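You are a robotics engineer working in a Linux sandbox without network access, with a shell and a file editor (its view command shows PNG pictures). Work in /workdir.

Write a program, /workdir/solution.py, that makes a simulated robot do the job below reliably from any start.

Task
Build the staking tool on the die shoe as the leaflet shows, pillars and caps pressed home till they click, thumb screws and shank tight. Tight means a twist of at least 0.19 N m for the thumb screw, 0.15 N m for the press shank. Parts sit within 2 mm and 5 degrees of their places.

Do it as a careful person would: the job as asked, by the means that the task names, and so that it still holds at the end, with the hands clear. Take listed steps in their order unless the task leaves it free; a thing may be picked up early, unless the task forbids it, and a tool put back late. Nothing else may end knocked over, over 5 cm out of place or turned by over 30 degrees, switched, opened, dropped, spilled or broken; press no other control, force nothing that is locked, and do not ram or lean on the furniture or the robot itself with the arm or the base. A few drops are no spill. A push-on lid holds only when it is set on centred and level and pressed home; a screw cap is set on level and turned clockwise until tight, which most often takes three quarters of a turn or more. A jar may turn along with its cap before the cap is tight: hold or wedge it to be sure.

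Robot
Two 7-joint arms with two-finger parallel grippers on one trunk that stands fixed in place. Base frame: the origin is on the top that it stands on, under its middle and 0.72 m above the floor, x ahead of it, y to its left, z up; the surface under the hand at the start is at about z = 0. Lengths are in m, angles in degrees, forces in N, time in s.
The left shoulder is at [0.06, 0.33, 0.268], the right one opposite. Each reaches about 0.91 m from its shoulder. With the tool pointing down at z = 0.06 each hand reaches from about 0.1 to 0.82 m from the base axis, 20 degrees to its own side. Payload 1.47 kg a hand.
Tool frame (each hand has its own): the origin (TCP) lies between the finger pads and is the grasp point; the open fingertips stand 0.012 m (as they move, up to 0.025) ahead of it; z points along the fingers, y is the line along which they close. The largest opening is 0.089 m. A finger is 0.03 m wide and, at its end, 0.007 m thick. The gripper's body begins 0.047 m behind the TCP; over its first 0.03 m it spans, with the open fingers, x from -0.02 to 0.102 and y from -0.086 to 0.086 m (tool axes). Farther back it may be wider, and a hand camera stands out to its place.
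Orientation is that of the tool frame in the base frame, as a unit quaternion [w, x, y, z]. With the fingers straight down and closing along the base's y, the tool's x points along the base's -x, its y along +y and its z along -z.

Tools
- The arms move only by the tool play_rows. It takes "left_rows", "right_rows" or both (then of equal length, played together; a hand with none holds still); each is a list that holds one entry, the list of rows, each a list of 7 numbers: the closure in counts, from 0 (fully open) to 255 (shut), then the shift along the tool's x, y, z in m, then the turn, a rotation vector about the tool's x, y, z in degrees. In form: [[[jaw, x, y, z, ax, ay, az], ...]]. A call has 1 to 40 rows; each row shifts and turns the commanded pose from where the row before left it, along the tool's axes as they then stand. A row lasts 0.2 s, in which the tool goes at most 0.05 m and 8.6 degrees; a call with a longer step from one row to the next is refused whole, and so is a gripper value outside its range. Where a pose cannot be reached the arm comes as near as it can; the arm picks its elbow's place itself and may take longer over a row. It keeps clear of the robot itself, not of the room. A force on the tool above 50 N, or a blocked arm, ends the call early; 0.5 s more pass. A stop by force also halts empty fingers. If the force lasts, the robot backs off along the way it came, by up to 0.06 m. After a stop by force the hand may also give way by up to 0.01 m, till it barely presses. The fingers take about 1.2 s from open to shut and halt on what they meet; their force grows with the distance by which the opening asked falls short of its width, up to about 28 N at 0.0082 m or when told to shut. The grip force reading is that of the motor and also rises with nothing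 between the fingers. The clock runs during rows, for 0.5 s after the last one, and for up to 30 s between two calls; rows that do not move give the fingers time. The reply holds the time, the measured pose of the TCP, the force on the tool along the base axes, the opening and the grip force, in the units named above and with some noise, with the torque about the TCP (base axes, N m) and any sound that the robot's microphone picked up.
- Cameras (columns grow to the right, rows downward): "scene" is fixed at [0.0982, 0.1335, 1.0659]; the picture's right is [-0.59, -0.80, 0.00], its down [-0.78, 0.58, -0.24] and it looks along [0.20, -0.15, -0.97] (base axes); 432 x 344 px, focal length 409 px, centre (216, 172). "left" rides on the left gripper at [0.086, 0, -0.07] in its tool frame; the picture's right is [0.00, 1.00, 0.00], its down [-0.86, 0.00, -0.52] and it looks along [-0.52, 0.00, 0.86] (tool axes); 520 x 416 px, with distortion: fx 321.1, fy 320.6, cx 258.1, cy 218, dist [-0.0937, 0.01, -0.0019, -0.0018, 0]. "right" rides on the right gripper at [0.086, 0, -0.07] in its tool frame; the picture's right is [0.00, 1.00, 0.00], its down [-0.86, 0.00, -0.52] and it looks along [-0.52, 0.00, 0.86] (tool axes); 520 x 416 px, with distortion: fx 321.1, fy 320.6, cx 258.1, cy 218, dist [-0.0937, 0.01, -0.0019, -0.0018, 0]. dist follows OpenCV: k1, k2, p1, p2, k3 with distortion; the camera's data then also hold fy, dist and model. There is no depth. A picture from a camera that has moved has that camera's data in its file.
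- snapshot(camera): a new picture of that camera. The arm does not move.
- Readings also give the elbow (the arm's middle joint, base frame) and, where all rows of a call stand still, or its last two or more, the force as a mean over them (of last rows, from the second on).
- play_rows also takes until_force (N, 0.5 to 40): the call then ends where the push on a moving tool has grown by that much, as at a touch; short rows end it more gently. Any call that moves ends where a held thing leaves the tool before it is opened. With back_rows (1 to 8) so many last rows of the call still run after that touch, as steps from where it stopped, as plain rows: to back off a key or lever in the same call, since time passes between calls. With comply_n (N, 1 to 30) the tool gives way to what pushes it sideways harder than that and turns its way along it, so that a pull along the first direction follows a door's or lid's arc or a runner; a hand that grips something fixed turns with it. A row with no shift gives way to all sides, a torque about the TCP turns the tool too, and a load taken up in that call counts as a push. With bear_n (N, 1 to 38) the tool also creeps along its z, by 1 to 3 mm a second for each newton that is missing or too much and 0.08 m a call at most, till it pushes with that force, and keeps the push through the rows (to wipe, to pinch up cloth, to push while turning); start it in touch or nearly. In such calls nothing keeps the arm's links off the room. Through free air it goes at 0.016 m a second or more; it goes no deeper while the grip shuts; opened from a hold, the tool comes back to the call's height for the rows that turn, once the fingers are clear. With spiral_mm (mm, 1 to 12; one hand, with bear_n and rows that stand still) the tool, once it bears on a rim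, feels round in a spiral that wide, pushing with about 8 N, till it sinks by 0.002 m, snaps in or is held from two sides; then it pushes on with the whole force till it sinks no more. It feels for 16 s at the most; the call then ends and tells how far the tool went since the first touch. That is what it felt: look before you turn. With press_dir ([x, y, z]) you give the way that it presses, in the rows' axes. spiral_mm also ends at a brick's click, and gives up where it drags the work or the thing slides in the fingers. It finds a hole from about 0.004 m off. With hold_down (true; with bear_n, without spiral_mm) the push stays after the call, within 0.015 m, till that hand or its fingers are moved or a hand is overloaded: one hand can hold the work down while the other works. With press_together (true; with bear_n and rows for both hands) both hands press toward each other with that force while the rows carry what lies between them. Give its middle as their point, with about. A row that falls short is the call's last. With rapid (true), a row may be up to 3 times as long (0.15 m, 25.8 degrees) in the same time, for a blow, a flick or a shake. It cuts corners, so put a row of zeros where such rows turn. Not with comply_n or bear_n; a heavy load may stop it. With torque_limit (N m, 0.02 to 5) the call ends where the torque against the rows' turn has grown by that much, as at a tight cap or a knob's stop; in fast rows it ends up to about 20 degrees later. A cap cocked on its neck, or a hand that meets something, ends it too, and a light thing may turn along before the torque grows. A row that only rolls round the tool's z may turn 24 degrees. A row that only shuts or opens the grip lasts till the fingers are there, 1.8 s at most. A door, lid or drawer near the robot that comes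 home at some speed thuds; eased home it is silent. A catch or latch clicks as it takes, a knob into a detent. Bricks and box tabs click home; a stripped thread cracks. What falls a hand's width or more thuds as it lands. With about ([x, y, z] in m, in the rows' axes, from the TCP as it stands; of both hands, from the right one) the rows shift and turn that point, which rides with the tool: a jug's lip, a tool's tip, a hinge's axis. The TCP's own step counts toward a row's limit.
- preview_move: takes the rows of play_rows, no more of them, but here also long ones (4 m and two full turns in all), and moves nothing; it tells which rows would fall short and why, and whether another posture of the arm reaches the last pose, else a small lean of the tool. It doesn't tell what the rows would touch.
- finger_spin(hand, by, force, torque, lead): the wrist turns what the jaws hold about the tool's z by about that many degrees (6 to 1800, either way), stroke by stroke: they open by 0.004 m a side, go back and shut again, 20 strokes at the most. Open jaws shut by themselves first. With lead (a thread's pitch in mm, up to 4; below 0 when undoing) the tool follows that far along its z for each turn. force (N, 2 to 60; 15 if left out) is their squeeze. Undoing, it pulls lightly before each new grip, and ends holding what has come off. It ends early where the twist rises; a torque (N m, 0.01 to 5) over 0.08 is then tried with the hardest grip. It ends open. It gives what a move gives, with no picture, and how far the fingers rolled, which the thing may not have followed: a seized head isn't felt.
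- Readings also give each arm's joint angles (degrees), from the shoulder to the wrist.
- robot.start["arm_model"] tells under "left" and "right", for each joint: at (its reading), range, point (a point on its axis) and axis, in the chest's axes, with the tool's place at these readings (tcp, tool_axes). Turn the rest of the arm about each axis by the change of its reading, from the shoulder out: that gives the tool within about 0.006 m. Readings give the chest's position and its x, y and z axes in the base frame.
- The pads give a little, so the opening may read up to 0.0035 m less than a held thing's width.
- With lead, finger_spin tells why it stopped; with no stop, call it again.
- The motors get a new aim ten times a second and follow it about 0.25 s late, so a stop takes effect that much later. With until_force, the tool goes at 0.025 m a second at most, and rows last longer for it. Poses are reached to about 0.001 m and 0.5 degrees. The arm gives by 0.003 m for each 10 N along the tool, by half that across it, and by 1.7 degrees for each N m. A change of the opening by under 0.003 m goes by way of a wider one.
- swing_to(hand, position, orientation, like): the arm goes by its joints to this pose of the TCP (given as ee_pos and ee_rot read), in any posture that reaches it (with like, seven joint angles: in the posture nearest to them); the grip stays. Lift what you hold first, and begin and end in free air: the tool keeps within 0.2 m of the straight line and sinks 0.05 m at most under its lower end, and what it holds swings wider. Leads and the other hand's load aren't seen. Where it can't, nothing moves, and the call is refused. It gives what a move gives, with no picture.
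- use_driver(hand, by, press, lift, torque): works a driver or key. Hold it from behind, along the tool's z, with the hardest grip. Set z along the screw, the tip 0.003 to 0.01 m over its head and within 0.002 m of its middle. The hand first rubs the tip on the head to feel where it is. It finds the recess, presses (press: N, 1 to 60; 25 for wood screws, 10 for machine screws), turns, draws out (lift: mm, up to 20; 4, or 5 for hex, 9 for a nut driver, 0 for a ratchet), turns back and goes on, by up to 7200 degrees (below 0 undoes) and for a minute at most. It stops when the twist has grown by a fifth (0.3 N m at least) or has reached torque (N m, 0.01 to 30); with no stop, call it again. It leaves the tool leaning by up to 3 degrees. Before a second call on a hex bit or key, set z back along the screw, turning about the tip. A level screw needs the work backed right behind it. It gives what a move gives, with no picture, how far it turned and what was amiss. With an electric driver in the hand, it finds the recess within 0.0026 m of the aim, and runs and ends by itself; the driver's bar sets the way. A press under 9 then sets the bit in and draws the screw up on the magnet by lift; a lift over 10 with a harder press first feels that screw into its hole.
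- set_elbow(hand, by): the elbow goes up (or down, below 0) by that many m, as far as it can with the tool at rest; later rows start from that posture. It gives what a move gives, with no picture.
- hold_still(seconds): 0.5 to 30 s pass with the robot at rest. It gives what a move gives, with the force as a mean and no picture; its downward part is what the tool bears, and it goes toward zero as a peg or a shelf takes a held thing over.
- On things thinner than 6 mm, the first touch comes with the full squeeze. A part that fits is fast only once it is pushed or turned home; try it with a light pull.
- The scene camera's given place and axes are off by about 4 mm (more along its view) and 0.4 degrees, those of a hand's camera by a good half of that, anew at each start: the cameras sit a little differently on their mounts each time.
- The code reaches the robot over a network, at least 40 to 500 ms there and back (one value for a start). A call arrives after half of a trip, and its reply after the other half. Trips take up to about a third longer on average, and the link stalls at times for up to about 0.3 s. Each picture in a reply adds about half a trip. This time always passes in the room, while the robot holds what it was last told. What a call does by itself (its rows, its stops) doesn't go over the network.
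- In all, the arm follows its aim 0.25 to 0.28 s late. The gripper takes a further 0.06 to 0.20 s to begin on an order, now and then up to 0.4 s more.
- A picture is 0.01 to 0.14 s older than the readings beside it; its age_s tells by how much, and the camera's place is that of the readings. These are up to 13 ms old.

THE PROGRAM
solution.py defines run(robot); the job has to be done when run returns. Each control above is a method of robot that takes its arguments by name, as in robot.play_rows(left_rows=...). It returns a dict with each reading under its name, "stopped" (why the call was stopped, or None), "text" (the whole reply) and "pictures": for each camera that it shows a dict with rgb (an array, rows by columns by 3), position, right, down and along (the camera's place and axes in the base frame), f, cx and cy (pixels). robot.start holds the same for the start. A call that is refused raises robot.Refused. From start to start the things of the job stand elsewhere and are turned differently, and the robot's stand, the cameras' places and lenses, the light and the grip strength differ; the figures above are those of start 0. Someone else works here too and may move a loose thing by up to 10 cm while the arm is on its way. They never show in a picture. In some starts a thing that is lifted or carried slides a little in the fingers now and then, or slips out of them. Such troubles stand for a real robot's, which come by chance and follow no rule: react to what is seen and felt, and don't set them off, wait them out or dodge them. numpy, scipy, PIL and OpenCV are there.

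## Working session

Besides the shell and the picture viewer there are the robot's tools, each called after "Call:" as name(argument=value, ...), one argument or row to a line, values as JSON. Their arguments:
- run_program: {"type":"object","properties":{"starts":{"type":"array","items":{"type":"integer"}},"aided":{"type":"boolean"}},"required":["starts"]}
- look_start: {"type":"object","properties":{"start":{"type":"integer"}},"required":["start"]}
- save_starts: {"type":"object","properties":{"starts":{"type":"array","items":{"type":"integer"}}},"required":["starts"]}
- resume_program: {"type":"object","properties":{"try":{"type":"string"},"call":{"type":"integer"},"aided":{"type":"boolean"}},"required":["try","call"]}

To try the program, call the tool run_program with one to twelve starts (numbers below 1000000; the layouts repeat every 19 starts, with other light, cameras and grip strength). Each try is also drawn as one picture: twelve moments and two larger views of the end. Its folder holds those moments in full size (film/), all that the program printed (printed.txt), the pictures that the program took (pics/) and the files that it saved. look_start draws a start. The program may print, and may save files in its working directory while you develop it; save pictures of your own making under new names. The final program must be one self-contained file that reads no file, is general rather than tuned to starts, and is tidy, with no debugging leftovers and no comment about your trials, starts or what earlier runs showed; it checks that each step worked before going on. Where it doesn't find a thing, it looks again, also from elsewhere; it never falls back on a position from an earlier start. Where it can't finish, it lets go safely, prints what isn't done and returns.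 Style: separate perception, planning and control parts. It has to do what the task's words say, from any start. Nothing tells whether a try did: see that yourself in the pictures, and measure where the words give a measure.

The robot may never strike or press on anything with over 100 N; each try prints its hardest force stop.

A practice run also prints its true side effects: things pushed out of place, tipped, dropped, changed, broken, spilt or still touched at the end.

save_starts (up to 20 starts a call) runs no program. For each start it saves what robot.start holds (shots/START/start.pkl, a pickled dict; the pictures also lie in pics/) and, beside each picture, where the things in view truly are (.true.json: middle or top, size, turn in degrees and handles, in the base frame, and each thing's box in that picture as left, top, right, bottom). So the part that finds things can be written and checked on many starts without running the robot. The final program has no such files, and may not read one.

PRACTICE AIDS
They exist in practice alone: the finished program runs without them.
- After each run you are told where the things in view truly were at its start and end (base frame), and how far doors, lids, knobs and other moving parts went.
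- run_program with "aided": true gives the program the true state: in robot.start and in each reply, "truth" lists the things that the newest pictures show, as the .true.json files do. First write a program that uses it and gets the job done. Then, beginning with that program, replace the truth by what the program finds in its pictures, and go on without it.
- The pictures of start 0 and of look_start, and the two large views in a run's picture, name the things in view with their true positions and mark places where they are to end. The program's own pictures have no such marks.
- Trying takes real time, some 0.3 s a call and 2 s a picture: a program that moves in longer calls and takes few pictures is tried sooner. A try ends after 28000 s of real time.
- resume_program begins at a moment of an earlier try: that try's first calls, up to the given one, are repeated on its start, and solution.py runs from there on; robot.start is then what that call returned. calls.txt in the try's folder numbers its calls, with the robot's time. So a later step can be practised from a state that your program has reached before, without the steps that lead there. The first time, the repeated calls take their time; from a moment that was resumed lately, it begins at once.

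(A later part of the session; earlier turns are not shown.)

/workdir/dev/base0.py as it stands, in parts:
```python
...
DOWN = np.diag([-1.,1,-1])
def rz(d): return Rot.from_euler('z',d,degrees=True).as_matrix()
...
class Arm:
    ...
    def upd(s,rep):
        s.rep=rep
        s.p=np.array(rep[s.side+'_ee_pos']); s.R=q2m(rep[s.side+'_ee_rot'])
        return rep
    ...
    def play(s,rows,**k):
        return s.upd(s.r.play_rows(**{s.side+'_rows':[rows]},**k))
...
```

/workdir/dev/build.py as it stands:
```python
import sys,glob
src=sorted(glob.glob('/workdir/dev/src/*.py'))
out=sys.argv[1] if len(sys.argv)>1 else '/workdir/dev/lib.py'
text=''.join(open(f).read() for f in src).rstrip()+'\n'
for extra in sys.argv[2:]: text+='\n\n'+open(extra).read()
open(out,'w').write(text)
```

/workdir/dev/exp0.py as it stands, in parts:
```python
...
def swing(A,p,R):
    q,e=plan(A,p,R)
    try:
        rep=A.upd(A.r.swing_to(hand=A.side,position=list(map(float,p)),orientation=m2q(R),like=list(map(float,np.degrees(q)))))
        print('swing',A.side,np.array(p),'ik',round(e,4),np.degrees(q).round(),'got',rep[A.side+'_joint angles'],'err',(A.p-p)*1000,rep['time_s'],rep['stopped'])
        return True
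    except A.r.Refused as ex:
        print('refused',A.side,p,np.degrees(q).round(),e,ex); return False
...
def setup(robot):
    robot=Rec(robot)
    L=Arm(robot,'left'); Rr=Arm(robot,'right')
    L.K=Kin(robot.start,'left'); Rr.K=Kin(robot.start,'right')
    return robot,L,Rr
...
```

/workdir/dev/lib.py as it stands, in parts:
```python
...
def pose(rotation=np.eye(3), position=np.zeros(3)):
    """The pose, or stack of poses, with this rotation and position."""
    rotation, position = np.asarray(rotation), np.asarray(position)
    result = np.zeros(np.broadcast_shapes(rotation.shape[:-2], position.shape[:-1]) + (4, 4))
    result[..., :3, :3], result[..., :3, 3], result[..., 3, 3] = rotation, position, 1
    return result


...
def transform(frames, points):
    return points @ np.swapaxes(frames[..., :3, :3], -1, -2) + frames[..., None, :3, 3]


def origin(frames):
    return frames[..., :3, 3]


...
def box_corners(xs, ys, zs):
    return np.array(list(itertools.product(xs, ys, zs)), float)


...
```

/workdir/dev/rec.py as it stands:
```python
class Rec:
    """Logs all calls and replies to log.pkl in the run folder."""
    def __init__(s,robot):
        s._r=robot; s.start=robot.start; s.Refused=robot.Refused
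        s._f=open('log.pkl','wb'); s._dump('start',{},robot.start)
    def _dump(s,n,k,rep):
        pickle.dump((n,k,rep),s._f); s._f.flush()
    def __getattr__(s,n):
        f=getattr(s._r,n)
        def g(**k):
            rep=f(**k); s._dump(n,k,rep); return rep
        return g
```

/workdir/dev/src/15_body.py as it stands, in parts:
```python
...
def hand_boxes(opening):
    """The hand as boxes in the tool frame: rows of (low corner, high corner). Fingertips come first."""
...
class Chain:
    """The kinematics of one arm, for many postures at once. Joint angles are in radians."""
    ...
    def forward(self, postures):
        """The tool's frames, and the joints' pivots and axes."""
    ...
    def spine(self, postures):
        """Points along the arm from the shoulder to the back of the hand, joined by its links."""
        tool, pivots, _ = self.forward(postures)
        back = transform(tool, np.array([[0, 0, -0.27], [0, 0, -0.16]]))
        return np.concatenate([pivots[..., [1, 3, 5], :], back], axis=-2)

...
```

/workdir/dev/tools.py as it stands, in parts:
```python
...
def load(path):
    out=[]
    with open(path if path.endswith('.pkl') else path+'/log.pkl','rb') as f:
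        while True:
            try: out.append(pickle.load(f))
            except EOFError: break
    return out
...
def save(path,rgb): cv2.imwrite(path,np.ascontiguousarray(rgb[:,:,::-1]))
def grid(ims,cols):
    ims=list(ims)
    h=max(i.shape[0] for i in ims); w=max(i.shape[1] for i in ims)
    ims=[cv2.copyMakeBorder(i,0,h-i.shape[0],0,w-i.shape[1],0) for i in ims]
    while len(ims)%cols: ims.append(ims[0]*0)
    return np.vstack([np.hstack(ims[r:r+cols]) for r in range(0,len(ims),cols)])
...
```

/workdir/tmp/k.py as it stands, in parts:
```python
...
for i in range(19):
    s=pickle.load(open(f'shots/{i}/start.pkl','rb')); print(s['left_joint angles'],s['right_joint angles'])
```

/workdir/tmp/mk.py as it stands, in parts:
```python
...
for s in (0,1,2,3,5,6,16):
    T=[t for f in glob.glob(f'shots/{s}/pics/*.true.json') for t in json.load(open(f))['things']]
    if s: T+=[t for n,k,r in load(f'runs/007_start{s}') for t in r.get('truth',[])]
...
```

```bash
cd /workdir; python dev/build.py; cat > tmp/a.py <<'E'
import sys; sys.path.insert(0,'dev')
from off import *
import collections,re
for s in (2,3):
    D=pickle.load(open(f'runs/009_start{s}/reach.pkl','rb'))
    c=collections.Counter(re.sub(r'-?[\d.]+','#',d[4]) for d in D)
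    for k,v in c.most_common(12): print(v,k[:420])
    print()
E
python tmp/a.py; grep refused runs/009_start*/out.txt | cut -c1-200
```

```text
220 every row is in reach
36 left hand would fall short: row #, # (row #: the arm would meet the robot's body; short by # m and # degrees; no clear posture reaches the last pose from here; it does with the tool turned by [#, #, #] degrees about the base axes)
27 left hand would fall short: row # (row #: joint #, # at its end (# is at the shoulder); short by # m and # degrees; another posture of the arm reaches the last pose)
21 left hand would fall short: row # (row #: the arm would meet the robot's body; short by # m and # degrees; no clear posture reaches the last pose from here; it does with the tool turned by [#, #, #] degrees about the base axes)
14 left hand would fall short: row #, # (row #: the arm would meet the robot's body; short by # m and # degrees; no clear posture reaches the last pose from here)
8 left hand would fall short: row # (row #: the arm would meet the robot's body; short by # m and # degrees; no clear posture reaches the last pose from here)
7 left hand would fall short: row # (row #: the arm would meet the robot's body; short by # m and # degrees; another posture of the arm reaches the last pose)
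6 left hand would fall short: row # (row #: joint #, # at its end (# is at the shoulder); short by # m and # degrees; no clear posture reaches the last pose from here; it does with the tool turned by [#, #, #] degrees about the base axes)
3 left hand would fall short: row #, # (row #: joint #, # at its end (# is at the shoulder); short by # m and # degrees; no clear posture reaches the last pose from here; it does with the tool turned by [#, #, #] degrees about the base axes)
2 left hand would fall short: row #, # (row #: joint #, # at its end (# is at the shoulder); short by # m and # degrees; another posture of the arm reaches the last pose)
2 left hand would fall short: row #, # (row #: joint # at its end (# is at the shoulder); short by # m and # degrees; no clear posture reaches the last pose from here; it does with the tool turned by [#, #, #] degrees about the base axes)
1 left hand would fall short: row #, # (row #: joint #, # at its end (# is at the shoulder); short by # m and # degrees; no clear posture reaches the last pose from here)

135 every row is in reach
110 right hand would fall short: row #, # (row #: the arm would meet the other arm; short by # m and # degrees; no clear posture reaches the last pose from here)
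36 right hand would fall short: row #, # (row #: the arm would meet the other arm; short by # m and # degrees; no clear posture reaches the last pose from here; it does with the tool turned by [#, #, #] degrees about the base axes)
27 right hand would fall short: row #, # (row #: the arm is stretched; short by # m and # degrees; no clear posture reaches the last pose from here)
12 right hand would fall short: row # (row #: the arm would meet the robot's body; short by # m and # degrees; no clear posture reaches the last pose from here)
11 right hand would fall short: row #, # (row #: the arm would meet the other arm; short by # m and # degrees; another posture of the arm reaches the last pose)
9 right hand would fall short: row #, # (row #: the arm would meet the robot's body; short by # m and # degrees; no clear posture reaches the last pose from here)
7 right hand would fall short: row # (row #: the arm would meet the robot's body; short by # m and # degrees; no clear posture reaches the last pose from here; it does with the tool turned by [#, #, #] degrees about the base axes)
6 right hand would fall short: row #, # (row #: the arm is stretched; short by # m and # degrees; no clear posture reaches the last pose from here; it does with the tool turned by [#, #, #] degrees about the base axes)
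4 right hand would fall short: row #, # (row #: the arm would meet the robot's body; short by # m and # degrees; no clear posture reaches the last pose from here; it does with the tool turned by [#, #, #] degrees about the base axes)
2 right hand would fall short: row # (row #: the arm would meet the other arm; short by # m and # degrees; another posture of the arm reaches the last pose)
1 right hand would fall short: row #, # (row #: joint # at its end (# is at the shoulder); short by # m and # degrees; no clear posture reaches the last pose from here; it does with the tool turned by [#, #, #] degrees about the base axes)
```

```bash
cd /workdir; cat > tmp/a.py <<'E'
import sys; sys.path.insert(0,'dev')
from off import *
import re
ims=[]
for s in (2,3):
    D=pickle.load(open(f'runs/009_start{s}/reach.pkl','rb'))
    im=np.full((900,800,3),255,np.uint8)
    P=lambda p:(int((0.62-p[1])*1000)+20,int((0.42-p[0])*1800)+20) if 0 else (int((0.60-p[1])*1100),int((0.45-p[0])*1100))
    cv2.circle(im,P([0.06,0.33]),int(0.065*1100),(0,0,0),1); cv2.circle(im,P([0.06,0.33]),int(0.2*1100),(200,200,200),1); cv2.circle(im,P([0,0]),55,(0,0,0),1)
    for side,p,R,rep,txt in D:
        col=(0,160,0) if 'every' in txt else (255,0,0) if 'body' in txt else (0,0,255) if 'joint' in txt else (255,140,0) if 'other arm' in txt else (120,120,120)
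        cv2.circle(im,P(p),3,col,-1); cv2.line(im,P(p),P(p-R[:,2]*0.05),col,2); cv2.line(im,P(p),P(p+R[:,0]*0.012),col,1)
    ims.append(im[:560])
save('tmp/m.png',grid(ims,2))
E
python tmp/a.py
```

```text
(no output)
```

View /workdir/tmp/m.png

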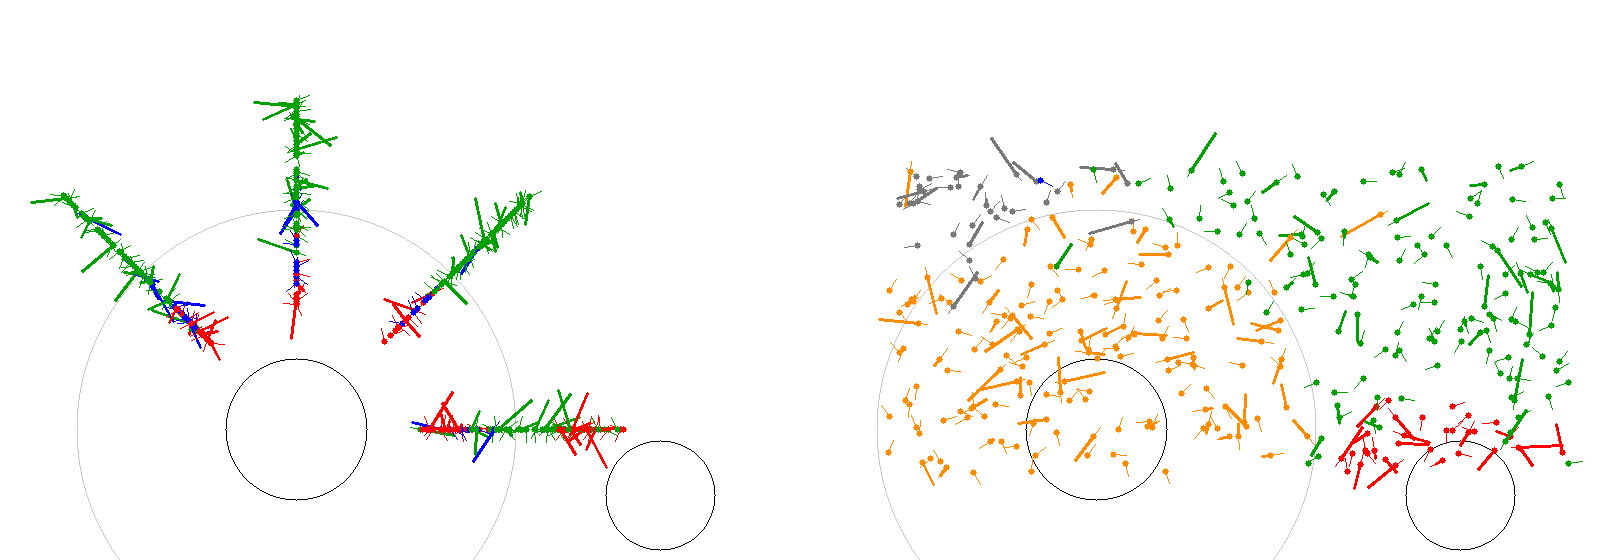

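```bash
cd /workdir; cat > tmp/a.py <<'E'
import sys; sys.path.insert(0,'dev')
from off import *
import re,glob,json
D=pickle.load(open(f'runs/009_start2/reach.pkl','rb'))
n=0
for side,p,R,rep,txt in sorted(D,key=lambda d:np.hypot(d[1][0]-0.06,d[1][1]-0.33)):
    e=np.array([p[0]-0.06,p[1]-0.33,0]); r=np.linalg.norm(e); e/=r; t=np.cross(Z,e)
    if r<0.16 and n%2==0: print('%.3f az%4.0f z%.3f lean out %3.0f side %3.0f cam(out %.1f)'%(r,np.degrees(np.arctan2(e[1],e[0])),p[2],np.degrees(np.arcsin(-R[:,2]@e)),np.degrees(np.arcsin(-R[:,2]@t)),R[:,0]@e),re.sub(r'left hand would fall short: |the arm would meet the |\(# is at.*?\)|degrees|about the base axes|of the arm|reaches the last pose|from here|with the tool turned','',txt)[:130])
    n+=1
rs=[]
for s in range(19):
    T={(t['name'],tuple(t['centre'][:2]),t['tilt']) for f in glob.glob(f'shots/{s}/pics/*.true.json') for t in json.load(open(f))['things']}
    for nm,c,tl in T:
        r=np.hypot(c[0]-0.06,abs(c[1])-0.33); r0=np.hypot(*c)
        if (r<0.15 or r0<0.13) and 'mouse' not in nm: rs.append((round(r,3),round(r0,3),s,nm,c,tl))
for x in sorted(rs): print(x)
E
python tmp/a.py
```

```text
0.110 az  45 z0.050 lean out   0 side   0 cam(out -0.8) row 1, 2 (row 1: robot's body; short by 0.021 m and 1.0 ; no clear posture  ; it does  by [2.0, 15.0, 0.0]  )
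0.112 az -90 z0.027 lean out  39 side  -7 cam(out -0.8) every row is in reach
0.113 az   0 z0.035 lean out   0 side   0 cam(out 0.0) row 1, 2 (row 1: robot's body; short by 0.037 m and 0.0 ; no clear posture  )
0.114 az   0 z0.035 lean out   0 side   0 cam(out 0.8) row 1, 2 (row 1: robot's body; short by 0.007 m and 1.0 ; no clear posture  )
0.114 az -90 z0.037 lean out   0 side   0 cam(out 0.9) row 1, 2 (row 1: robot's body; short by 0.011 m and 1.0 ; no clear posture  ; it does  by [7.0, -13.0, 0.0]  )
0.116 az   0 z0.046 lean out   0 side   0 cam(out 0.6) row 1, 2 (row 1: robot's body; short by 0.008 m and 1.0 ; no clear posture  )
0.118 az -90 z0.043 lean out   0 side   0 cam(out 0.9) row 1, 2 (row 1: robot's body; short by 0.011 m and 1.0 ; no clear posture  ; it does  by [5.0, 14.0, 0.0]  )
0.119 az   0 z0.030 lean out -47 side   6 cam(out 0.7) row 1, 2 (row 1: robot's body; short by 0.115 m and 21.0 ; no clear posture  )
0.120 az -90 z0.034 lean out  26 side  42 cam(out -0.3) row 2 (row 2: robot's body; short by 0.054 m and 0.0 ; no clear posture  ; it does  by [11.0, 5.0, -8.0]  )
0.120 az  45 z0.048 lean out   0 side   0 cam(out 0.4) row 1, 2 (row 1: robot's body; short by 0.036 m and 3.0 ; no clear posture  )
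0.121 az -90 z0.048 lean out   0 side   0 cam(out -0.4) row 1, 2 (row 1: robot's body; short by 0.022 m and 2.0 ; no clear posture  ; it does  by [28.0, 11.0, 0.0]  )
0.122 az   0 z0.051 lean out   0 side   0 cam(out 0.8) row 2 (row 2: robot's body; short by 0.09 m and 0.0 ; no clear posture  ; it does  by [-12.0, 9.0, 0.0]  )
0.123 az  45 z0.040 lean out   0 side   0 cam(out -0.7) row 2 (row 2: joint 2, 4 at its end (1 is at the shoulder); short by 0.078 m and 0.0 ; no clear posture  ; it does  by [-15.0, 0.0
0.125 az  45 z0.058 lean out   0 side   0 cam(out -0.7) row 2 (row 2: joint 2, 4 at its end (1 is at the shoulder); short by 0.058 m and 0.0 ; another posture  )
0.125 az  45 z0.030 lean out -10 side -33 cam(out 0.2) row 1, 2 (row 1: robot's body; short by 0.034 m and 5.0 ; no clear posture  )
0.126 az -45 z0.054 lean out   0 side   0 cam(out 1.0) row 2 (row 2: robot's body; short by 0.093 m and 0.0 ; another posture  )
0.130 az -45 z0.044 lean out   0 side   0 cam(out 1.0) row 2 (row 2: robot's body; short by 0.099 m and 0.0 ; another posture  )
0.130 az  45 z0.053 lean out   0 side   0 cam(out -1.0) row 1, 2 (row 1: robot's body; short by 0.054 m and 4.0 ; no clear posture  ; it does  by [-21.0, 21.0, 0.0]  )
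0.130 az  45 z0.047 lean out   0 side   0 cam(out 0.6) row 2 (row 2: joint 2, 4 at its end (1 is at the shoulder); short by 0.062 m and 0.0 ; no clear posture  ; it does  by [-15.0, 1.0
0.131 az  45 z0.042 lean out   0 side   0 cam(out 0.5) row 2 (row 2: robot's body; short by 0.095 m and 0.0 ; no clear posture  ; it does  by [-29.0, 6.0, 0.0]  )
0.131 az -45 z0.028 lean out   0 side   0 cam(out 0.3) row 1, 2 (row 1: robot's body; short by 0.017 m and 1.0 ; no clear posture  ; it does  by [26.0, 15.0, 0.0]  )
0.131 az -45 z0.040 lean out   0 side   0 cam(out 0.1) row 1, 2 (row 1: robot's body; short by 0.016 m and 0.0 ; no clear posture  )
0.132 az   0 z0.034 lean out   0 side   0 cam(out -0.6) row 2 (row 2: joint 2, 4, 7 at its end (1 is at the shoulder); short by 0.075 m and 0.0 ; no clear posture  ; it does  by [12.0, 9
0.133 az -90 z0.039 lean out   0 side   0 cam(out 0.2) row 1, 2 (row 1: robot's body; short by 0.015 m and 1.0 ; no clear posture  ; it does  by [15.0, -3.0, 0.0]  )
0.135 az -90 z0.041 lean out  -5 side  18 cam(out -0.3) row 1, 2 (row 1: robot's body; short by 0.017 m and 2.0 ; no clear posture  ; it does  by [14.0, 4.0, -5.0]  )
0.135 az -45 z0.056 lean out   0 side   0 cam(out -0.6) row 2 (row 2: joint 2, 4, 7 at its end (1 is at the shoulder); short by 0.05 m and 0.0 ; another posture  )
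0.136 az  45 z0.054 lean out  -8 side -25 cam(out 0.3) row 1, 2 (row 1: robot's body; short by 0.027 m and 4.0 ; no clear posture  ; it does  by [-12.0, 24.0, 14.0]  )
0.137 az  45 z0.036 lean out   0 side   0 cam(out 0.6) row 2 (row 2: joint 2, 4 at its end (1 is at the shoulder); short by 0.066 m and 0.0 ; another posture  )
0.139 az   0 z0.051 lean out   0 side   0 cam(out -0.6) row 2 (row 2: joint 2, 4 at its end (1 is at the shoulder); short by 0.05 m and 0.0 ; another posture  )
0.139 az -45 z0.057 lean out  -1 side -22 cam(out -0.1) row 1, 2 (row 1: robot's body; short by 0.012 m and 1.0 ; no clear posture  ; it does  by [0.0, 14.0, 4.0]  )
0.140 az  45 z0.035 lean out -31 side  12 cam(out 0.8) row 1, 2 (row 1: joint 4 at its end (1 is at the shoulder); short by 0.084 m and 14.0 ; no clear posture  ; it does  by [-25.0, 12
0.140 az  45 z0.046 lean out   0 side   0 cam(out -0.2) row 1, 2 (row 1: robot's body; short by 0.012 m and 1.0 ; no clear posture  ; it does  by [-15.0, 3.0, 0.0]  )
0.142 az -90 z0.030 lean out   0 side   0 cam(out 0.8) row 2 (row 2: joint 2, 4 at its end (1 is at the shoulder); short by 0.068 m and 0.0 ; another posture  )
0.142 az -90 z0.058 lean out   0 side   0 cam(out -0.1) row 1, 2 (row 1: robot's body; short by 0.008 m and 0.0 ; no clear posture  ; it does  by [15.0, 1.0, 0.0]  )
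0.144 az   0 z0.031 lean out   0 side   0 cam(out 1.0) row 2 (row 2: joint 2, 4 at its end (1 is at the shoulder); short by 0.061 m and 0.0 ; another posture  )
0.144 az -90 z0.027 lean out   0 side   0 cam(out 1.0) row 2 (row 2: joint 2, 4 at its end (1 is at the shoulder); short by 0.068 m and 0.0 ; another posture  )
0.147 az -90 z0.046 lean out   0 side   0 cam(out -1.0) row 1, 2 (row 1: robot's body; short by 0.046 m and 5.0 ; no clear posture  ; it does  by [23.0, 19.0, 0.0]  )
0.149 az  45 z0.054 lean out   0 side   0 cam(out 0.3) row 2 (row 2: robot's body; short by 0.092 m and 0.0 ; no clear posture  ; it does  by [-14.0, -4.0, 0.0]  )
0.150 az -90 z0.035 lean out  -1 side   5 cam(out 0.2) row 2 (row 2: robot's body; short by 0.121 m and 0.0 ; no clear posture  ; it does  by [9.0, 12.0, -1.0]  )
0.150 az -45 z0.030 lean out   0 side   0 cam(out -0.2) row 2 (row 2: robot's body; short by 0.11 m and 0.0 ; no clear posture  ; it does  by [3.0, 15.0, 0.0]  )
0.152 az   0 z0.047 lean out   0 side   0 cam(out 0.9) row 2 (row 2: joint 2, 4 at its end (1 is at the shoulder); short by 0.034 m and 0.0 ; another posture  )
0.152 az -45 z0.047 lean out -15 side  33 cam(out 0.3) row 1, 2 (row 1: robot's body; short by 0.008 m and 2.0 ; no clear posture  ; it does  by [4.0, 11.0, -9.0]  )
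0.154 az  45 z0.052 lean out   0 side   0 cam(out 0.1) row 2 (row 2: robot's body; short by 0.054 m and 0.0 ; no clear posture  ; it does  by [-10.0, 12.0, 0.0]  )
0.155 az  45 z0.033 lean out  -4 side  15 cam(out -0.3) row 2 (row 2: robot's body; short by 0.091 m and 0.0 ; no clear posture  ; it does  by [-13.0, 7.0, -4.0]  )
0.157 az -90 z0.027 lean out   0 side   0 cam(out 0.9) row 2 (row 2: joint 2, 4 at its end (1 is at the shoulder); short by 0.048 m and 0.0 ; another posture  )
0.159 az -90 z0.033 lean out   8 side  18 cam(out 0.4) every row is in reach
0.160 az -90 z0.046 lean out   0 side   0 cam(out -1.0) row 1, 2 (row 1: robot's body; short by 0.032 m and 4.0 ; no clear posture  ; it does  by [3.0, 15.0, 0.0]  )
(np.float64(0.093), np.float64(0.358), 12, 'staking punch', (0.153, 0.324), 86)
(np.float64(0.105), np.float64(0.282), 2, 'staking punch', (0.129, 0.251), 86)
(np.float64(0.109), np.float64(0.238), 10, 'die spring', (0.083, -0.223), 0)
(np.float64(0.114), np.float64(0.359), 9, 'die spring', (0.173, -0.315), 0)
(np.float64(0.127), np.float64(0.222), 10, 'stop post', (0.085, 0.205), 0)
(np.float64(0.13), np.float64(0.315), 8, 'anvil block', (0.172, -0.264), 0)
(np.float64(0.132), np.float64(0.326), 15, 'stop post', (0.179, 0.272), 0)
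(np.float64(0.132), np.float64(0.338), 17, 'staking punch', (0.184, 0.284), 86)
(np.float64(0.136), np.float64(0.206), 0, 'pillar cap', (0.069, -0.194), 0)
(np.float64(0.139), np.float64(0.366), 4, 'backing plate', (0.197, -0.308), 0)
(np.float64(0.145), np.float64(0.338), 16, 'anvil block', (0.195, -0.276), 0)
(np.float64(0.147), np.float64(0.347), 14, 'thumb screw', (0.2, 0.284), 0)
(np.float64(0.15), np.float64(0.372), 4, 'thumb screw', (0.208, 0.308), 0)
(np.float64(0.248), np.float64(0.13), 12, 'anvil block', (0.098, 0.085), 0)
(np.float64(0.25), np.float64(0.127), 3, 'backing plate', (0.096, 0.083), 0)
(np.float64(0.278), np.float64(0.129), 5, 'die spring', (0.115, -0.058), 0)
(np.float64(0.324), np.float64(0.082), 17, 'pillar cap', (0.082, 0.007), 0)
(np.float64(0.331), np.float64(0.118), 10, 'thumb screw', (0.118, 0.004), 0)
```

```bash
cd /workdir; cat > tmp/reach.py <<'E'
def run(robot):
    robot,L,Rr=setup(robot)
    s=int(os.getcwd().split('start')[-1])
    import sys; sys.stdout=open('out.txt','w',buffering=1)
    rng=np.random.default_rng(s); out=[]
    swing(Rr,[0.3,-0.45,0.3],rz(-90)@DOWN); swing(L,[0.3,0.45,0.3],rz(90)@DOWN)
    swing(Rr,[0.22,-0.66,0.32],rz(-90)@DOWN); A=L
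    if s<4:
        b=np.array([0.06,0.33,0]); az={1:-75,2:-30,3:10}[s]
        for k in range(70):
            a=np.radians(az+rng.uniform(-15,15)); e=np.array([np.cos(a),np.sin(a),0]); t=np.cross([0,0,1],e)
            back=e*np.tan(np.radians(rng.uniform(5,55)))+t*np.tan(np.radians(rng.uniform(-35,35)))+[0,0,1]; z=-back/np.linalg.norm(back)
            y=np.cross(z,[0,0,1]) if k%2 else np.cross(z,rng.normal(size=3)); y*=rng.choice([-1,1])/np.linalg.norm(y)
            R=np.c_[np.cross(y,z),y,z]
            a2=max(a,-1.0); p0=b+np.array([np.cos(a2),np.sin(a2),0])*0.26+[0,0,0.19]
            if not swing(A,p0,R): continue
            for j in range(6):
                p=b+e*rng.uniform(0.075,0.16)+[0,0,rng.uniform(0.022,0.06)]
                pre=p-z*0.06
                rows=[[150]+list(map(float,R.T@d))+[0,0,0] for d in (pre-A.p,p-pre)]
                out.append((A.side,p,R,A.rep,robot.preview_move(left_rows=[rows])['text']))
        pickle.dump(out,open('reach.pkl','wb'))
        return
    P=np.array([0.32,-0.07,0.16]) if s==4 else np.array([0.32,0.2,0.16]); R=rz(90)@DOWN
    swing(A,[0.35,0.15,0.25],R); swing(A,P,R); cmd=P.copy()
    def mv(ds,tag,**k):
        nonlocal cmd
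        rep=A.play([[0]+list(map(float,R.T@np.array(d)*0.001))+[0,0,0] for d in ds],**k); cmd=cmd+np.sum(ds,0)*0.001
        print(tag,((cmd-P)*1000).round(1),'err',((A.p-cmd)*1000).round(1))
    for i in range(12): mv([[0,0,-2]],'down')
    for ax in (1,0):
        for sg in (1,-1,-1,1):
            for i in range(7): mv([np.eye(3)[ax]*0.3*sg],'stair%d'%ax)
    for i in range(8): mv([[0,0,5]]*4,'up'); mv([[0,0,-5]]*4,'dn')
    for i in range(8): mv([[0,0,5]]*4,'up'); mv([[0,0,-2]]*10,'dnf',until_force=8)
    for i in range(8): mv([[0,0,5]]*4,'up'); mv([[0,0,-5]]*4+[[0,0,0]]*5,'dn+wait')
    for i in range(8):
        mv([[0,0,5]]*4,'up'); mv([[0,0,-5]]*4+[[1.5,1.5,0],[-2.5,-2.5,0],[1.6,1.6,0],[-0.9,-0.9,0],[0.3,0.3,0]],'dither')
    for i in range(6): mv([[0,0,0]],'zero')
    for i in range(4):
        A.upd(robot.hold_still(seconds=2)); print('hold',((A.p-cmd)*1000).round(1))
E
cat dev/base0.py dev/rec.py dev/kin0.py dev/exp0.py tmp/reach.py > solution.py
```

```text
(no output)
```

Call:
run_program(
  starts=[1,2,3,4,5],
  aided=true,
)

```text
start 1: the program ran to its end; ended at 251 s after 493 calls; force stops 0; side effects: none; picture: runs/010_start1/film.png
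truly, at the start (base frame, m): anvil block middle [0.406, -0.064, 0.008], turned 154.0 degrees; punch plate middle [0.505, -0.2, 0.006], turned -162.0 degrees; backing plate middle [0.379, 0.035, 0.008], turned -84.0 degrees; dowel pin middle [0.593, 0.366, 0.015], turned 34.0 degrees; stop post middle [0.205, 0.448, 0.029], turned -124.0 degrees; die spring middle [0.304, 0.034, 0.024], turned -85.0 degrees; staking punch middle [0.452, 0.149, 0.004], turned 171.0 degrees; dowel pin middle [0.24, 0.376, 0.015], turned -157.0 degrees; stop post middle [0.557, 0.56, 0.029], turned -25.0 degrees; staking punch middle [0.201, 0.208, 0.004], turned -15.0 degrees; guide pillar middle [0.423, 0.535, 0.05], turned -90.0 degrees; thumb screw middle [0.43, 0.234, 0.02], turned -25.0 degrees; pillar cap middle [0.214, 0.071, 0.008], turned -124.0 degrees; guide pillar middle [0.423, 0.485, 0.05], turned -90.0 degrees; thumb screw middle [0.377, 0.253, 0.02], turned 100.0 degrees; press shank middle [0.49, 0.397, 0.012], turned -86.0 degrees
truly, at the end (base frame, m): anvil block middle [0.406, -0.064, 0.008], turned 154.0 degrees; punch plate middle [0.505, -0.2, 0.006], turned -162.0 degrees; backing plate middle [0.379, 0.035, 0.008], turned -84.0 degrees; dowel pin middle [0.593, 0.366, 0.015], turned 34.0 degrees; stop post middle [0.205, 0.448, 0.029], turned -124.0 degrees; die spring middle [0.304, 0.034, 0.024], turned -85.0 degrees; staking punch middle [0.452, 0.149, 0.004], turned 171.0 degrees; dowel pin middle [0.24, 0.376, 0.015], turned -157.0 degrees; stop post middle [0.557, 0.56, 0.029], turned -25.0 degrees; staking punch middle [0.201, 0.208, 0.004], turned -15.0 degrees; guide pillar middle [0.423, 0.535, 0.05], turned -90.0 degrees; thumb screw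 middle [0.43, 0.234, 0.02], turned -25.0 degrees; pillar cap middle [0.214, 0.071, 0.008], turned -124.0 degrees; guide pillar middle [0.423, 0.485, 0.05], turned -90.0 degrees; thumb screw middle [0.377, 0.253, 0.02], turned 100.0 degrees; press shank middle [0.49, 0.397, 0.012], turned -86.0 degrees

start 2: the program ran to its end; ended at 393 s after 493 calls; force stops 0; side effects: none; picture: runs/010_start2/film.png
truly, at the start (base frame, m): anvil block middle [0.219, -0.008, 0.008], turned -165.0 degrees; punch plate middle [0.545, -0.24, 0.006], turned 19.0 degrees; backing plate middle [0.353, -0.177, 0.008], turned -5.0 degrees; dowel pin middle [0.45, 0.159, 0.015], turned 139.0 degrees; stop post middle [0.429, 0.066, 0.029], turned 156.0 degrees; die spring middle [0.251, -0.336, 0.024], turned 142.0 degrees; staking punch middle [0.129, 0.251, 0.004], turned 69.0 degrees; dowel pin middle [0.127, 0.149, 0.015], turned -79.0 degrees; stop post middle [0.478, -0.035, 0.029], turned 114.0 degrees; die spring middle [0.396, -0.406, 0.024], turned -103.0 degrees; staking punch middle [0.376, 0.082, 0.004], turned 161.0 degrees; guide pillar middle [0.423, 0.385, 0.05], turned -90.0 degrees; thumb screw middle [0.478, 0.1, 0.02], turned 149.0 degrees; pillar cap middle [0.204, -0.077, 0.008], turned -102.0 degrees; guide pillar middle [0.423, 0.335, 0.05], turned -90.0 degrees; thumb screw middle [0.207, 0.135, 0.02], turned -112.0 degrees
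truly, at the end (base frame, m): anvil block middle [0.219, -0.008, 0.008], turned -165.0 degrees; punch plate middle [0.545, -0.24, 0.006], turned 19.0 degrees; backing plate middle [0.353, -0.177, 0.008], turned -5.0 degrees; dowel pin middle [0.45, 0.159, 0.015], turned 139.0 degrees; stop post middle [0.429, 0.066, 0.029], turned 156.0 degrees; die spring middle [0.251, -0.336, 0.024], turned 142.0 degrees; staking punch middle [0.129, 0.251, 0.004], turned 69.0 degrees; dowel pin middle [0.127, 0.149, 0.015], turned -79.0 degrees; stop post middle [0.478, -0.035, 0.029], turned 114.0 degrees; staking punch middle [0.376, 0.082, 0.004], turned 161.0 degrees; guide pillar middle [0.423, 0.385, 0.05], turned -90.0 degrees; thumb screw middle [0.478, 0.1, 0.02], turned 149.0 degrees; pillar cap middle [0.204, -0.077, 0.008], turned -102.0 degrees; guide pillar middle [0.423, 0.335, 0.05], turned -90.0 degrees; thumb screw middle [0.207, 0.135, 0.02], turned -112.0 degrees; pillar cap middle [0.351, -0.075, 0.008], turned -90.0 degrees

start 3: the program ran to its end; ended at 308 s after 493 calls; force stops 0; side effects: none; picture: runs/010_start3/film.png
truly, at the start (base frame, m): anvil block middle [0.346, 0.173, 0.008], turned -40.0 degrees; punch plate middle [0.409, -0.177, 0.006], turned -91.0 degrees; backing plate middle [0.096, 0.083, 0.008], turned -35.0 degrees; stop post middle [0.143, 0.164, 0.029], turned 161.0 degrees; die spring middle [0.369, -0.016, 0.024], turned -161.0 degrees; staking punch middle [0.396, 0.479, 0.004], turned 91.0 degrees; dowel pin middle [0.381, 0.451, 0.015], turned -106.0 degrees; stop post middle [0.391, 0.385, 0.029], turned -49.0 degrees; die spring middle [0.259, -0.219, 0.024], turned -144.0 degrees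; staking punch middle [0.471, 0.519, 0.004], turned -120.0 degrees; guide pillar middle [0.323, 0.485, 0.05], turned -90.0 degrees; thumb screw middle [0.387, 0.344, 0.02], turned -87.0 degrees; pillar cap middle [0.36, -0.306, 0.008], turned 16.0 degrees; guide pillar middle [0.323, 0.435, 0.05], turned -90.0 degrees; thumb screw middle [0.065, 0.166, 0.02], turned 155.0 degrees; pillar cap middle [0.307, -0.031, 0.008], turned -150.0 degrees
truly, at the end (base frame, m): anvil block middle [0.346, 0.173, 0.008], turned -40.0 degrees; punch plate middle [0.409, -0.177, 0.006], turned -91.0 degrees; backing plate middle [0.096, 0.083, 0.008], turned -35.0 degrees; stop post middle [0.143, 0.164, 0.029], turned 161.0 degrees; die spring middle [0.369, -0.016, 0.024], turned -161.0 degrees; staking punch middle [0.396, 0.479, 0.004], turned 91.0 degrees; dowel pin middle [0.381, 0.451, 0.015], turned -106.0 degrees; stop post middle [0.391, 0.385, 0.029], turned -49.0 degrees; die spring middle [0.259, -0.219, 0.024], turned -144.0 degrees; staking punch middle [0.471, 0.519, 0.004], turned -120.0 degrees; guide pillar middle [0.323, 0.485, 0.05], turned -90.0 degrees; thumb screw middle [0.387, 0.344, 0.02], turned -87.0 degrees; pillar cap middle [0.36, -0.306, 0.008], turned 16.0 degrees; guide pillar middle [0.323, 0.435, 0.05], turned -90.0 degrees; thumb screw middle [0.065, 0.166, 0.02], turned 155.0 degrees; pillar cap middle [0.307, -0.031, 0.008], turned -150.0 degrees

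start 4: the program ran to its end; ended at 201 s after 147 calls; force stops 0; side effects: none; picture: runs/010_start4/film.png
truly, at the start (base frame, m): anvil block middle [0.121, 0.077, 0.008], turned -23.0 degrees; punch plate middle [0.365, -0.086, 0.006], turned -169.0 degrees; backing plate middle [0.197, -0.308, 0.008], turned -178.0 degrees; stop post middle [0.405, 0.275, 0.029], turned 150.0 degrees; die spring middle [0.232, -0.064, 0.024], turned -82.0 degrees; staking punch middle [0.442, 0.294, 0.004], turned 83.0 degrees; stop post middle [0.419, 0.187, 0.029], turned -132.0 degrees; die spring middle [0.43, 0.111, 0.024], turned -9.0 degrees; staking punch middle [0.358, 0.19, 0.004], turned 80.0 degrees; guide pillar middle [0.373, 0.435, 0.05], turned -90.0 degrees; thumb screw middle [0.208, 0.308, 0.02], turned 123.0 degrees; pillar cap middle [0.288, -0.314, 0.008], turned -125.0 degrees; guide pillar middle [0.373, 0.385, 0.05], turned -90.0 degrees; thumb screw middle [0.136, 0.191, 0.02], turned -83.0 degrees; pillar cap middle [0.246, -0.162, 0.008], turned 20.0 degrees; press shank middle [0.352, 0.151, 0.012], turned -84.0 degrees
truly, at the end (base frame, m): anvil block middle [0.121, 0.077, 0.008], turned -23.0 degrees; punch plate middle [0.365, -0.086, 0.006], turned -169.0 degrees; backing plate middle [0.197, -0.308, 0.008], turned -178.0 degrees; stop post middle [0.405, 0.275, 0.029], turned 150.0 degrees; die spring middle [0.232, -0.064, 0.024], turned -82.0 degrees; staking punch middle [0.442, 0.294, 0.004], turned 83.0 degrees; stop post middle [0.419, 0.187, 0.029], turned -132.0 degrees; die spring middle [0.43, 0.111, 0.024], turned -9.0 degrees; guide pillar middle [0.373, 0.435, 0.05], turned -90.0 degrees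; thumb screw middle [0.208, 0.308, 0.02], turned 123.0 degrees; pillar cap middle [0.288, -0.314, 0.008], turned -125.0 degrees; guide pillar middle [0.373, 0.385, 0.05], turned -90.0 degrees; thumb screw middle [0.136, 0.191, 0.02], turned -83.0 degrees; pillar cap middle [0.246, -0.162, 0.008], turned 20.0 degrees; leaflet middle [0.579, 0.119, 0.133], turned -90.0 degrees; narrow yellow plug middle [0.238, -0.615, 0.004], turned 0.0 degrees

start 5: the program ran to its end; ended at 196 s after 147 calls; force stops 0; side effects: none; picture: runs/010_start5/film.png
truly, at the start (base frame, m): anvil block middle [0.285, -0.343, 0.008], turned -176.0 degrees; punch plate middle [0.367, -0.108, 0.006], turned 174.0 degrees; backing plate middle [0.137, 0.129, 0.008], turned -72.0 degrees; dowel pin middle [0.383, 0.089, 0.015], turned 99.0 degrees; die spring middle [0.115, -0.058, 0.024], turned 127.0 degrees; staking punch middle [0.428, 0.122, 0.004], turned 166.0 degrees; stop post middle [0.434, 0.359, 0.029], turned -117.0 degrees; die spring middle [0.283, -0.021, 0.024], turned 9.0 degrees; staking punch middle [0.401, 0.026, 0.004], turned 171.0 degrees; guide pillar middle [0.373, 0.485, 0.05], turned -90.0 degrees; pillar cap middle [0.328, -0.198, 0.008], turned 66.0 degrees; guide pillar middle [0.373, 0.435, 0.05], turned -90.0 degrees; thumb screw middle [0.268, 0.268, 0.008], turned 175.0 degrees; pillar cap middle [0.345, 0.087, 0.008], turned -4.0 degrees; press shank middle [0.397, 0.576, 0.028], turned 176.0 degrees; leaflet middle [0.577, 0.15, 0.133], turned -90.0 degrees
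truly, at the end (base frame, m): anvil block middle [0.285, -0.343, 0.008], turned -176.0 degrees; punch plate middle [0.367, -0.108, 0.006], turned 174.0 degrees; backing plate middle [0.137, 0.129, 0.008], turned -72.0 degrees; dowel pin middle [0.383, 0.089, 0.015], turned 99.0 degrees; stop post middle [0.193, 0.508, 0.029], turned -6.0 degrees; die spring middle [0.115, -0.058, 0.024], turned 127.0 degrees; staking punch middle [0.428, 0.122, 0.004], turned 166.0 degrees; stop post middle [0.434, 0.359, 0.029], turned -117.0 degrees; die spring middle [0.283, -0.021, 0.024], turned 9.0 degrees; guide pillar middle [0.373, 0.485, 0.05], turned -90.0 degrees; thumb screw middle [0.179, 0.298, 0.02], turned -106.0 degrees; pillar cap middle [0.328, -0.198, 0.008], turned 66.0 degrees; guide pillar middle [0.373, 0.435, 0.05], turned -90.0 degrees; thumb screw middle [0.268, 0.268, 0.008], turned 175.0 degrees; pillar cap middle [0.345, 0.087, 0.008], turned -4.0 degrees; press shank middle [0.397, 0.576, 0.028], turned 176.0 degrees
```

```bash
cd /workdir; cat > tmp/a.py <<'E'
import re,collections
for s in (4,5):
    d=collections.OrderedDict()
    for l in open(f'runs/010_start{s}/out.txt'):
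        m=re.match(r'(\S+) .*?\[([^\[]*)\]\s*$',l)
        if m and not l.startswith('swing'):
            v=[float(x) for x in m[2].split()]
            t=m[1]
            d.setdefault(t,[]).append('%.1f'%v[int(t[-1])] if t.startswith('stair') else '%.1f,%.1f,%.1f'%tuple(v))
    print('--',s)
    for k,v in d.items(): print(k,' '.join(v[:28] if k!='up' else v[:8]))
E
python tmp/a.py
```

```text
-- 4
down -0.1,0.0,0.5 0.0,-0.1,0.3 -0.3,0.1,0.4 -0.3,0.0,-0.2 0.1,0.0,-0.3 0.0,0.0,-0.3 -0.1,0.6,-0.5 -0.1,0.1,-1.1 0.1,0.0,-0.5 0.2,-0.1,-0.5 0.2,0.2,-0.5 -0.1,0.2,0.0
stair1 -0.2 -0.5 0.2 -0.2 -0.5 -0.8 0.2 -0.9 -0.4 -0.1 0.2 0.5 -0.1 0.4 -0.1 0.3 0.6 -0.9 -0.4 -0.1 0.2 -0.1 -0.4 -0.7 -1.0 0.6 0.1 -0.1
stair0 0.2 -0.1 -0.4 0.3 -0.2 -0.5 0.3 0.5 -0.3 0.2 0.5 0.8 -0.3 0.2 0.5 -0.3 0.1 0.4 -0.4 0.0 0.3 0.0 -0.3 0.4 0.0 -0.3 -0.6 0.1
up 0.0,0.2,0.3 -0.3,0.2,0.0 0.0,0.3,0.2 0.4,-0.4,0.6 0.0,-0.4,0.9 -0.3,-0.1,-0.2 -0.1,0.1,-0.2 -0.2,0.4,0.6
dn 0.1,0.1,0.2 0.4,0.0,0.1 0.5,-0.3,0.7 0.4,0.2,-0.1 -0.1,0.0,-0.1 -0.2,-0.5,0.1 0.0,-0.1,0.2 -0.1,-0.1,-0.3
dnf -0.1,0.1,0.2 0.1,-0.2,-0.4 -0.1,0.4,-0.7 0.0,0.6,0.0 0.1,-0.2,-0.1 -0.1,0.5,-0.7 -0.2,-0.1,0.1 -0.4,0.2,0.3
dn+wait -0.1,0.3,0.2 -0.1,0.7,0.6 0.3,-0.4,0.4 0.2,0.1,0.1 -0.1,0.1,0.2 -0.2,0.4,0.0 0.1,0.1,0.0 0.2,0.5,0.1
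dither -0.1,-0.2,0.0 -0.5,-0.3,-0.1 0.1,-0.3,0.0 -0.3,0.4,-0.1 -0.2,-0.6,0.2 0.1,-0.1,-0.3 0.0,-0.8,-0.5 0.0,-0.4,0.4
zero 0.0,-0.3,0.3 0.0,-0.3,0.3 0.0,-0.3,0.3 0.0,-0.3,0.3 0.0,-0.3,0.3 0.0,-0.3,0.3
hold 0.0,-0.3,0.3 0.0,-0.3,0.3 0.0,-0.3,0.3 0.0,-0.3,0.3
-- 5
down -0.2,0.2,-0.6 0.1,-0.2,-0.1 0.0,0.0,-0.4 0.0,-0.2,-0.5 -0.1,0.0,-0.5 -0.2,0.2,-0.5 -0.9,-0.4,-0.5 0.3,0.0,0.5 0.1,-0.1,-0.2 -0.3,0.1,-0.7 -0.2,0.1,0.3 0.8,0.4,-0.1
stair1 0.2 -0.1 0.4 -0.6 1.0 0.7 0.4 0.7 -0.6 -0.2 0.1 0.4 -0.4 0.0 0.3 -0.2 0.2 -0.2 0.1 0.5 -0.0 0.4 -0.0 -0.3 -0.6 -0.9 0.4 0.0
stair0 -0.1 -0.4 0.1 -0.3 -0.6 0.5 0.1 0.4 -0.3 0.2 -0.1 -0.7 -0.5 -0.2 0.1 0.4 0.2 0.5 -0.2 0.2 -0.4 0.4 0.1 -0.2 -0.2 0.4 0.0 -0.3
up -0.8,0.3,-0.5 -0.7,0.3,0.3 -0.3,-0.4,-0.4 -0.3,0.2,0.5 -0.3,-0.3,0.3 1.1,0.4,-0.5 -0.2,-0.2,-0.2 -0.6,0.3,0.0
dn -0.2,-0.2,-0.4 0.1,0.2,-1.5 -0.1,0.2,-0.8 0.0,-0.4,-0.6 -0.4,0.2,-0.2 0.4,-0.2,-0.1 0.2,-0.7,-0.4 0.8,0.1,-0.2
dnf 0.4,0.4,-0.1 0.4,0.1,-0.7 -0.5,-0.7,-0.1 -0.2,0.0,0.4 -0.8,-0.1,-0.4 0.0,-0.2,-0.9 0.6,0.5,0.0 -0.1,0.0,-0.6
dn+wait 0.3,0.3,0.6 -0.3,-0.1,-0.4 -0.4,-0.9,-0.2 -0.8,-0.2,-0.3 -0.2,-1.5,0.4 -0.6,-0.6,0.1 0.3,0.3,-0.3 0.1,0.1,0.4
dither -0.2,-0.7,-0.2 -0.5,-0.4,0.8 0.1,0.2,-0.4 -0.4,0.4,-0.3 -0.5,0.4,0.2 0.4,-0.1,0.0 0.1,-0.7,0.4 -0.2,0.3,0.1
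zero -0.1,0.3,0.0 -0.1,0.3,0.0 -0.1,0.3,0.0 -0.1,0.3,0.0 -0.1,0.3,0.0 -0.1,0.3,0.0
hold -0.1,0.3,0.0 -0.1,0.3,0.0 -0.1,0.3,0.0 -0.1,0.3,0.0
```

```bash
cd /workdir
cat > tmp/a.py <<'E'
import sys; sys.path.insert(0,'dev')
from off import *
import re
st=load('runs/010_start1')[0][2]; ch=Chain(st,'left')
def ik(T,q,n=40):
    for i in range(n):
        F,p,a=ch.forward(q)
        e=np.c_[origin(T)-origin(F),0.3*Rotation.from_matrix(T[:,:3,:3]@np.swapaxes(F[:,:3,:3],1,2)).as_rotvec()]
        J=np.concatenate([np.cross(a,origin(F)[:,None]-p),0.3*a],2)
        dq=(J@np.linalg.solve(np.swapaxes(J,1,2)@J+1e-4*np.eye(6),e[...,None]))[...,0]
        q=np.clip(q+dq*np.minimum(1,0.2/np.abs(dq).max(1,keepdims=True)),*ch.limits.T)
    return q,np.linalg.norm(e,axis=1)
D=[d for s in (1,2,3) for d in pickle.load(open(f'runs/010_start{s}/reach.pkl','rb'))]
T=np.array([pose(d[2],d[1]) for d in D]); q0=np.radians([d[3]['left_joint angles'] for d in D])
q,e=ik(T,q0)
pts=np.vstack([box_corners(*np.linspace(b[0],b[1],4).T) for b in hand_boxes(0.037)])
P=transform(T,pts); dh=np.hypot(P[...,0]-0.06,P[...,1]-0.33).min(1)
S=ch.spine(q); 
lab=np.array([0 if 'every' in d[4] else 1 if 'body' in d[4] else 2 if 'joint' in d[4] else 3 for d in D]); print(np.bincount(lab))
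ax=transform(T,np.array([[0,0,z] for z in np.linspace(-0.27,-0.16,5)])); dw=np.hypot(ax[...,0]-0.06,ax[...,1]-0.33).min(1)
ws=np.linalg.norm(S[:,2]-ch.shoulder,axis=1)
def sc(x,y,xr,yr,name):
    im=np.full((500,600,3),255,np.uint8)
    for a,b,l in zip(x,y,lab): cv2.circle(im,(int((a-xr[0])/(xr[1]-xr[0])*600),int(500-(b-yr[0])/(yr[1]-yr[0])*500)),2,[(0,170,0),(255,0,0),(0,0,255),(0,0,0)][l],-1)
    for a in np.linspace(*xr,7): cv2.putText(im,'%.2f'%a,(int((a-xr[0])/(xr[1]-xr[0])*600),495),0,0.4,(0,0,0))
    for a in np.linspace(*yr,6): cv2.putText(im,'%.2f'%a,(0,int(500-(a-yr[0])/(yr[1]-yr[0])*500)),0,0.4,(0,0,0))
    cv2.putText(im,name,(100,15),0,0.5,(0,0,0)); return im
print('ik ok',(e<1e-3).mean(),(e[lab==0]<1e-3).mean())
save('tmp/m.png',grid([sc(dh,dw,(0,0.18),(0.05,0.35),'hand-axis, wrist-axis'),sc(dh,ws,(0,0.18),(0.05,0.45),'hand-axis, wrist-shoulder'),sc(ws,np.degrees(q[:,3]),(0.05,0.41),(130,185),'ws, j4')],3))
ok=lab==0; r=np.hypot(T[:,0,3]-0.06,T[:,1,3]-0.33); print(np.sort(r[ok])[:10])
print(np.degrees(q[ok][:8]))
E
python tmp/a.py
```

```text
[653 598   9]
ik ok 0.7174603174603175 0.8147013782542113
[0.08 0.08 0.09 0.09 0.09 0.09 0.09 0.09 0.09 0.09]
[[ 75.6    6.72  10.87 156.16  -7.49  71.41  57.43]
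 [ 75.34  10.04  10.52 153.88  -8.49  70.49  57.92]
 [ 75.03  12.84  10.08 149.71  -9.37  71.93  57.84]
 [ 75.4   10.9   10.56 155.08  -8.63  68.49  58.43]
 [ 75.5    9.77  10.7  155.98  -8.27  68.69  58.28]
 [ 76.54  -8.27  15.6  162.45  -3.34  69.   174.72]
 [ 75.59   0.93  14.63 154.73  -6.59  67.95 175.  ]
 [ 75.33  -0.76  15.92 161.69  -5.72  62.64 175.  ]]
```

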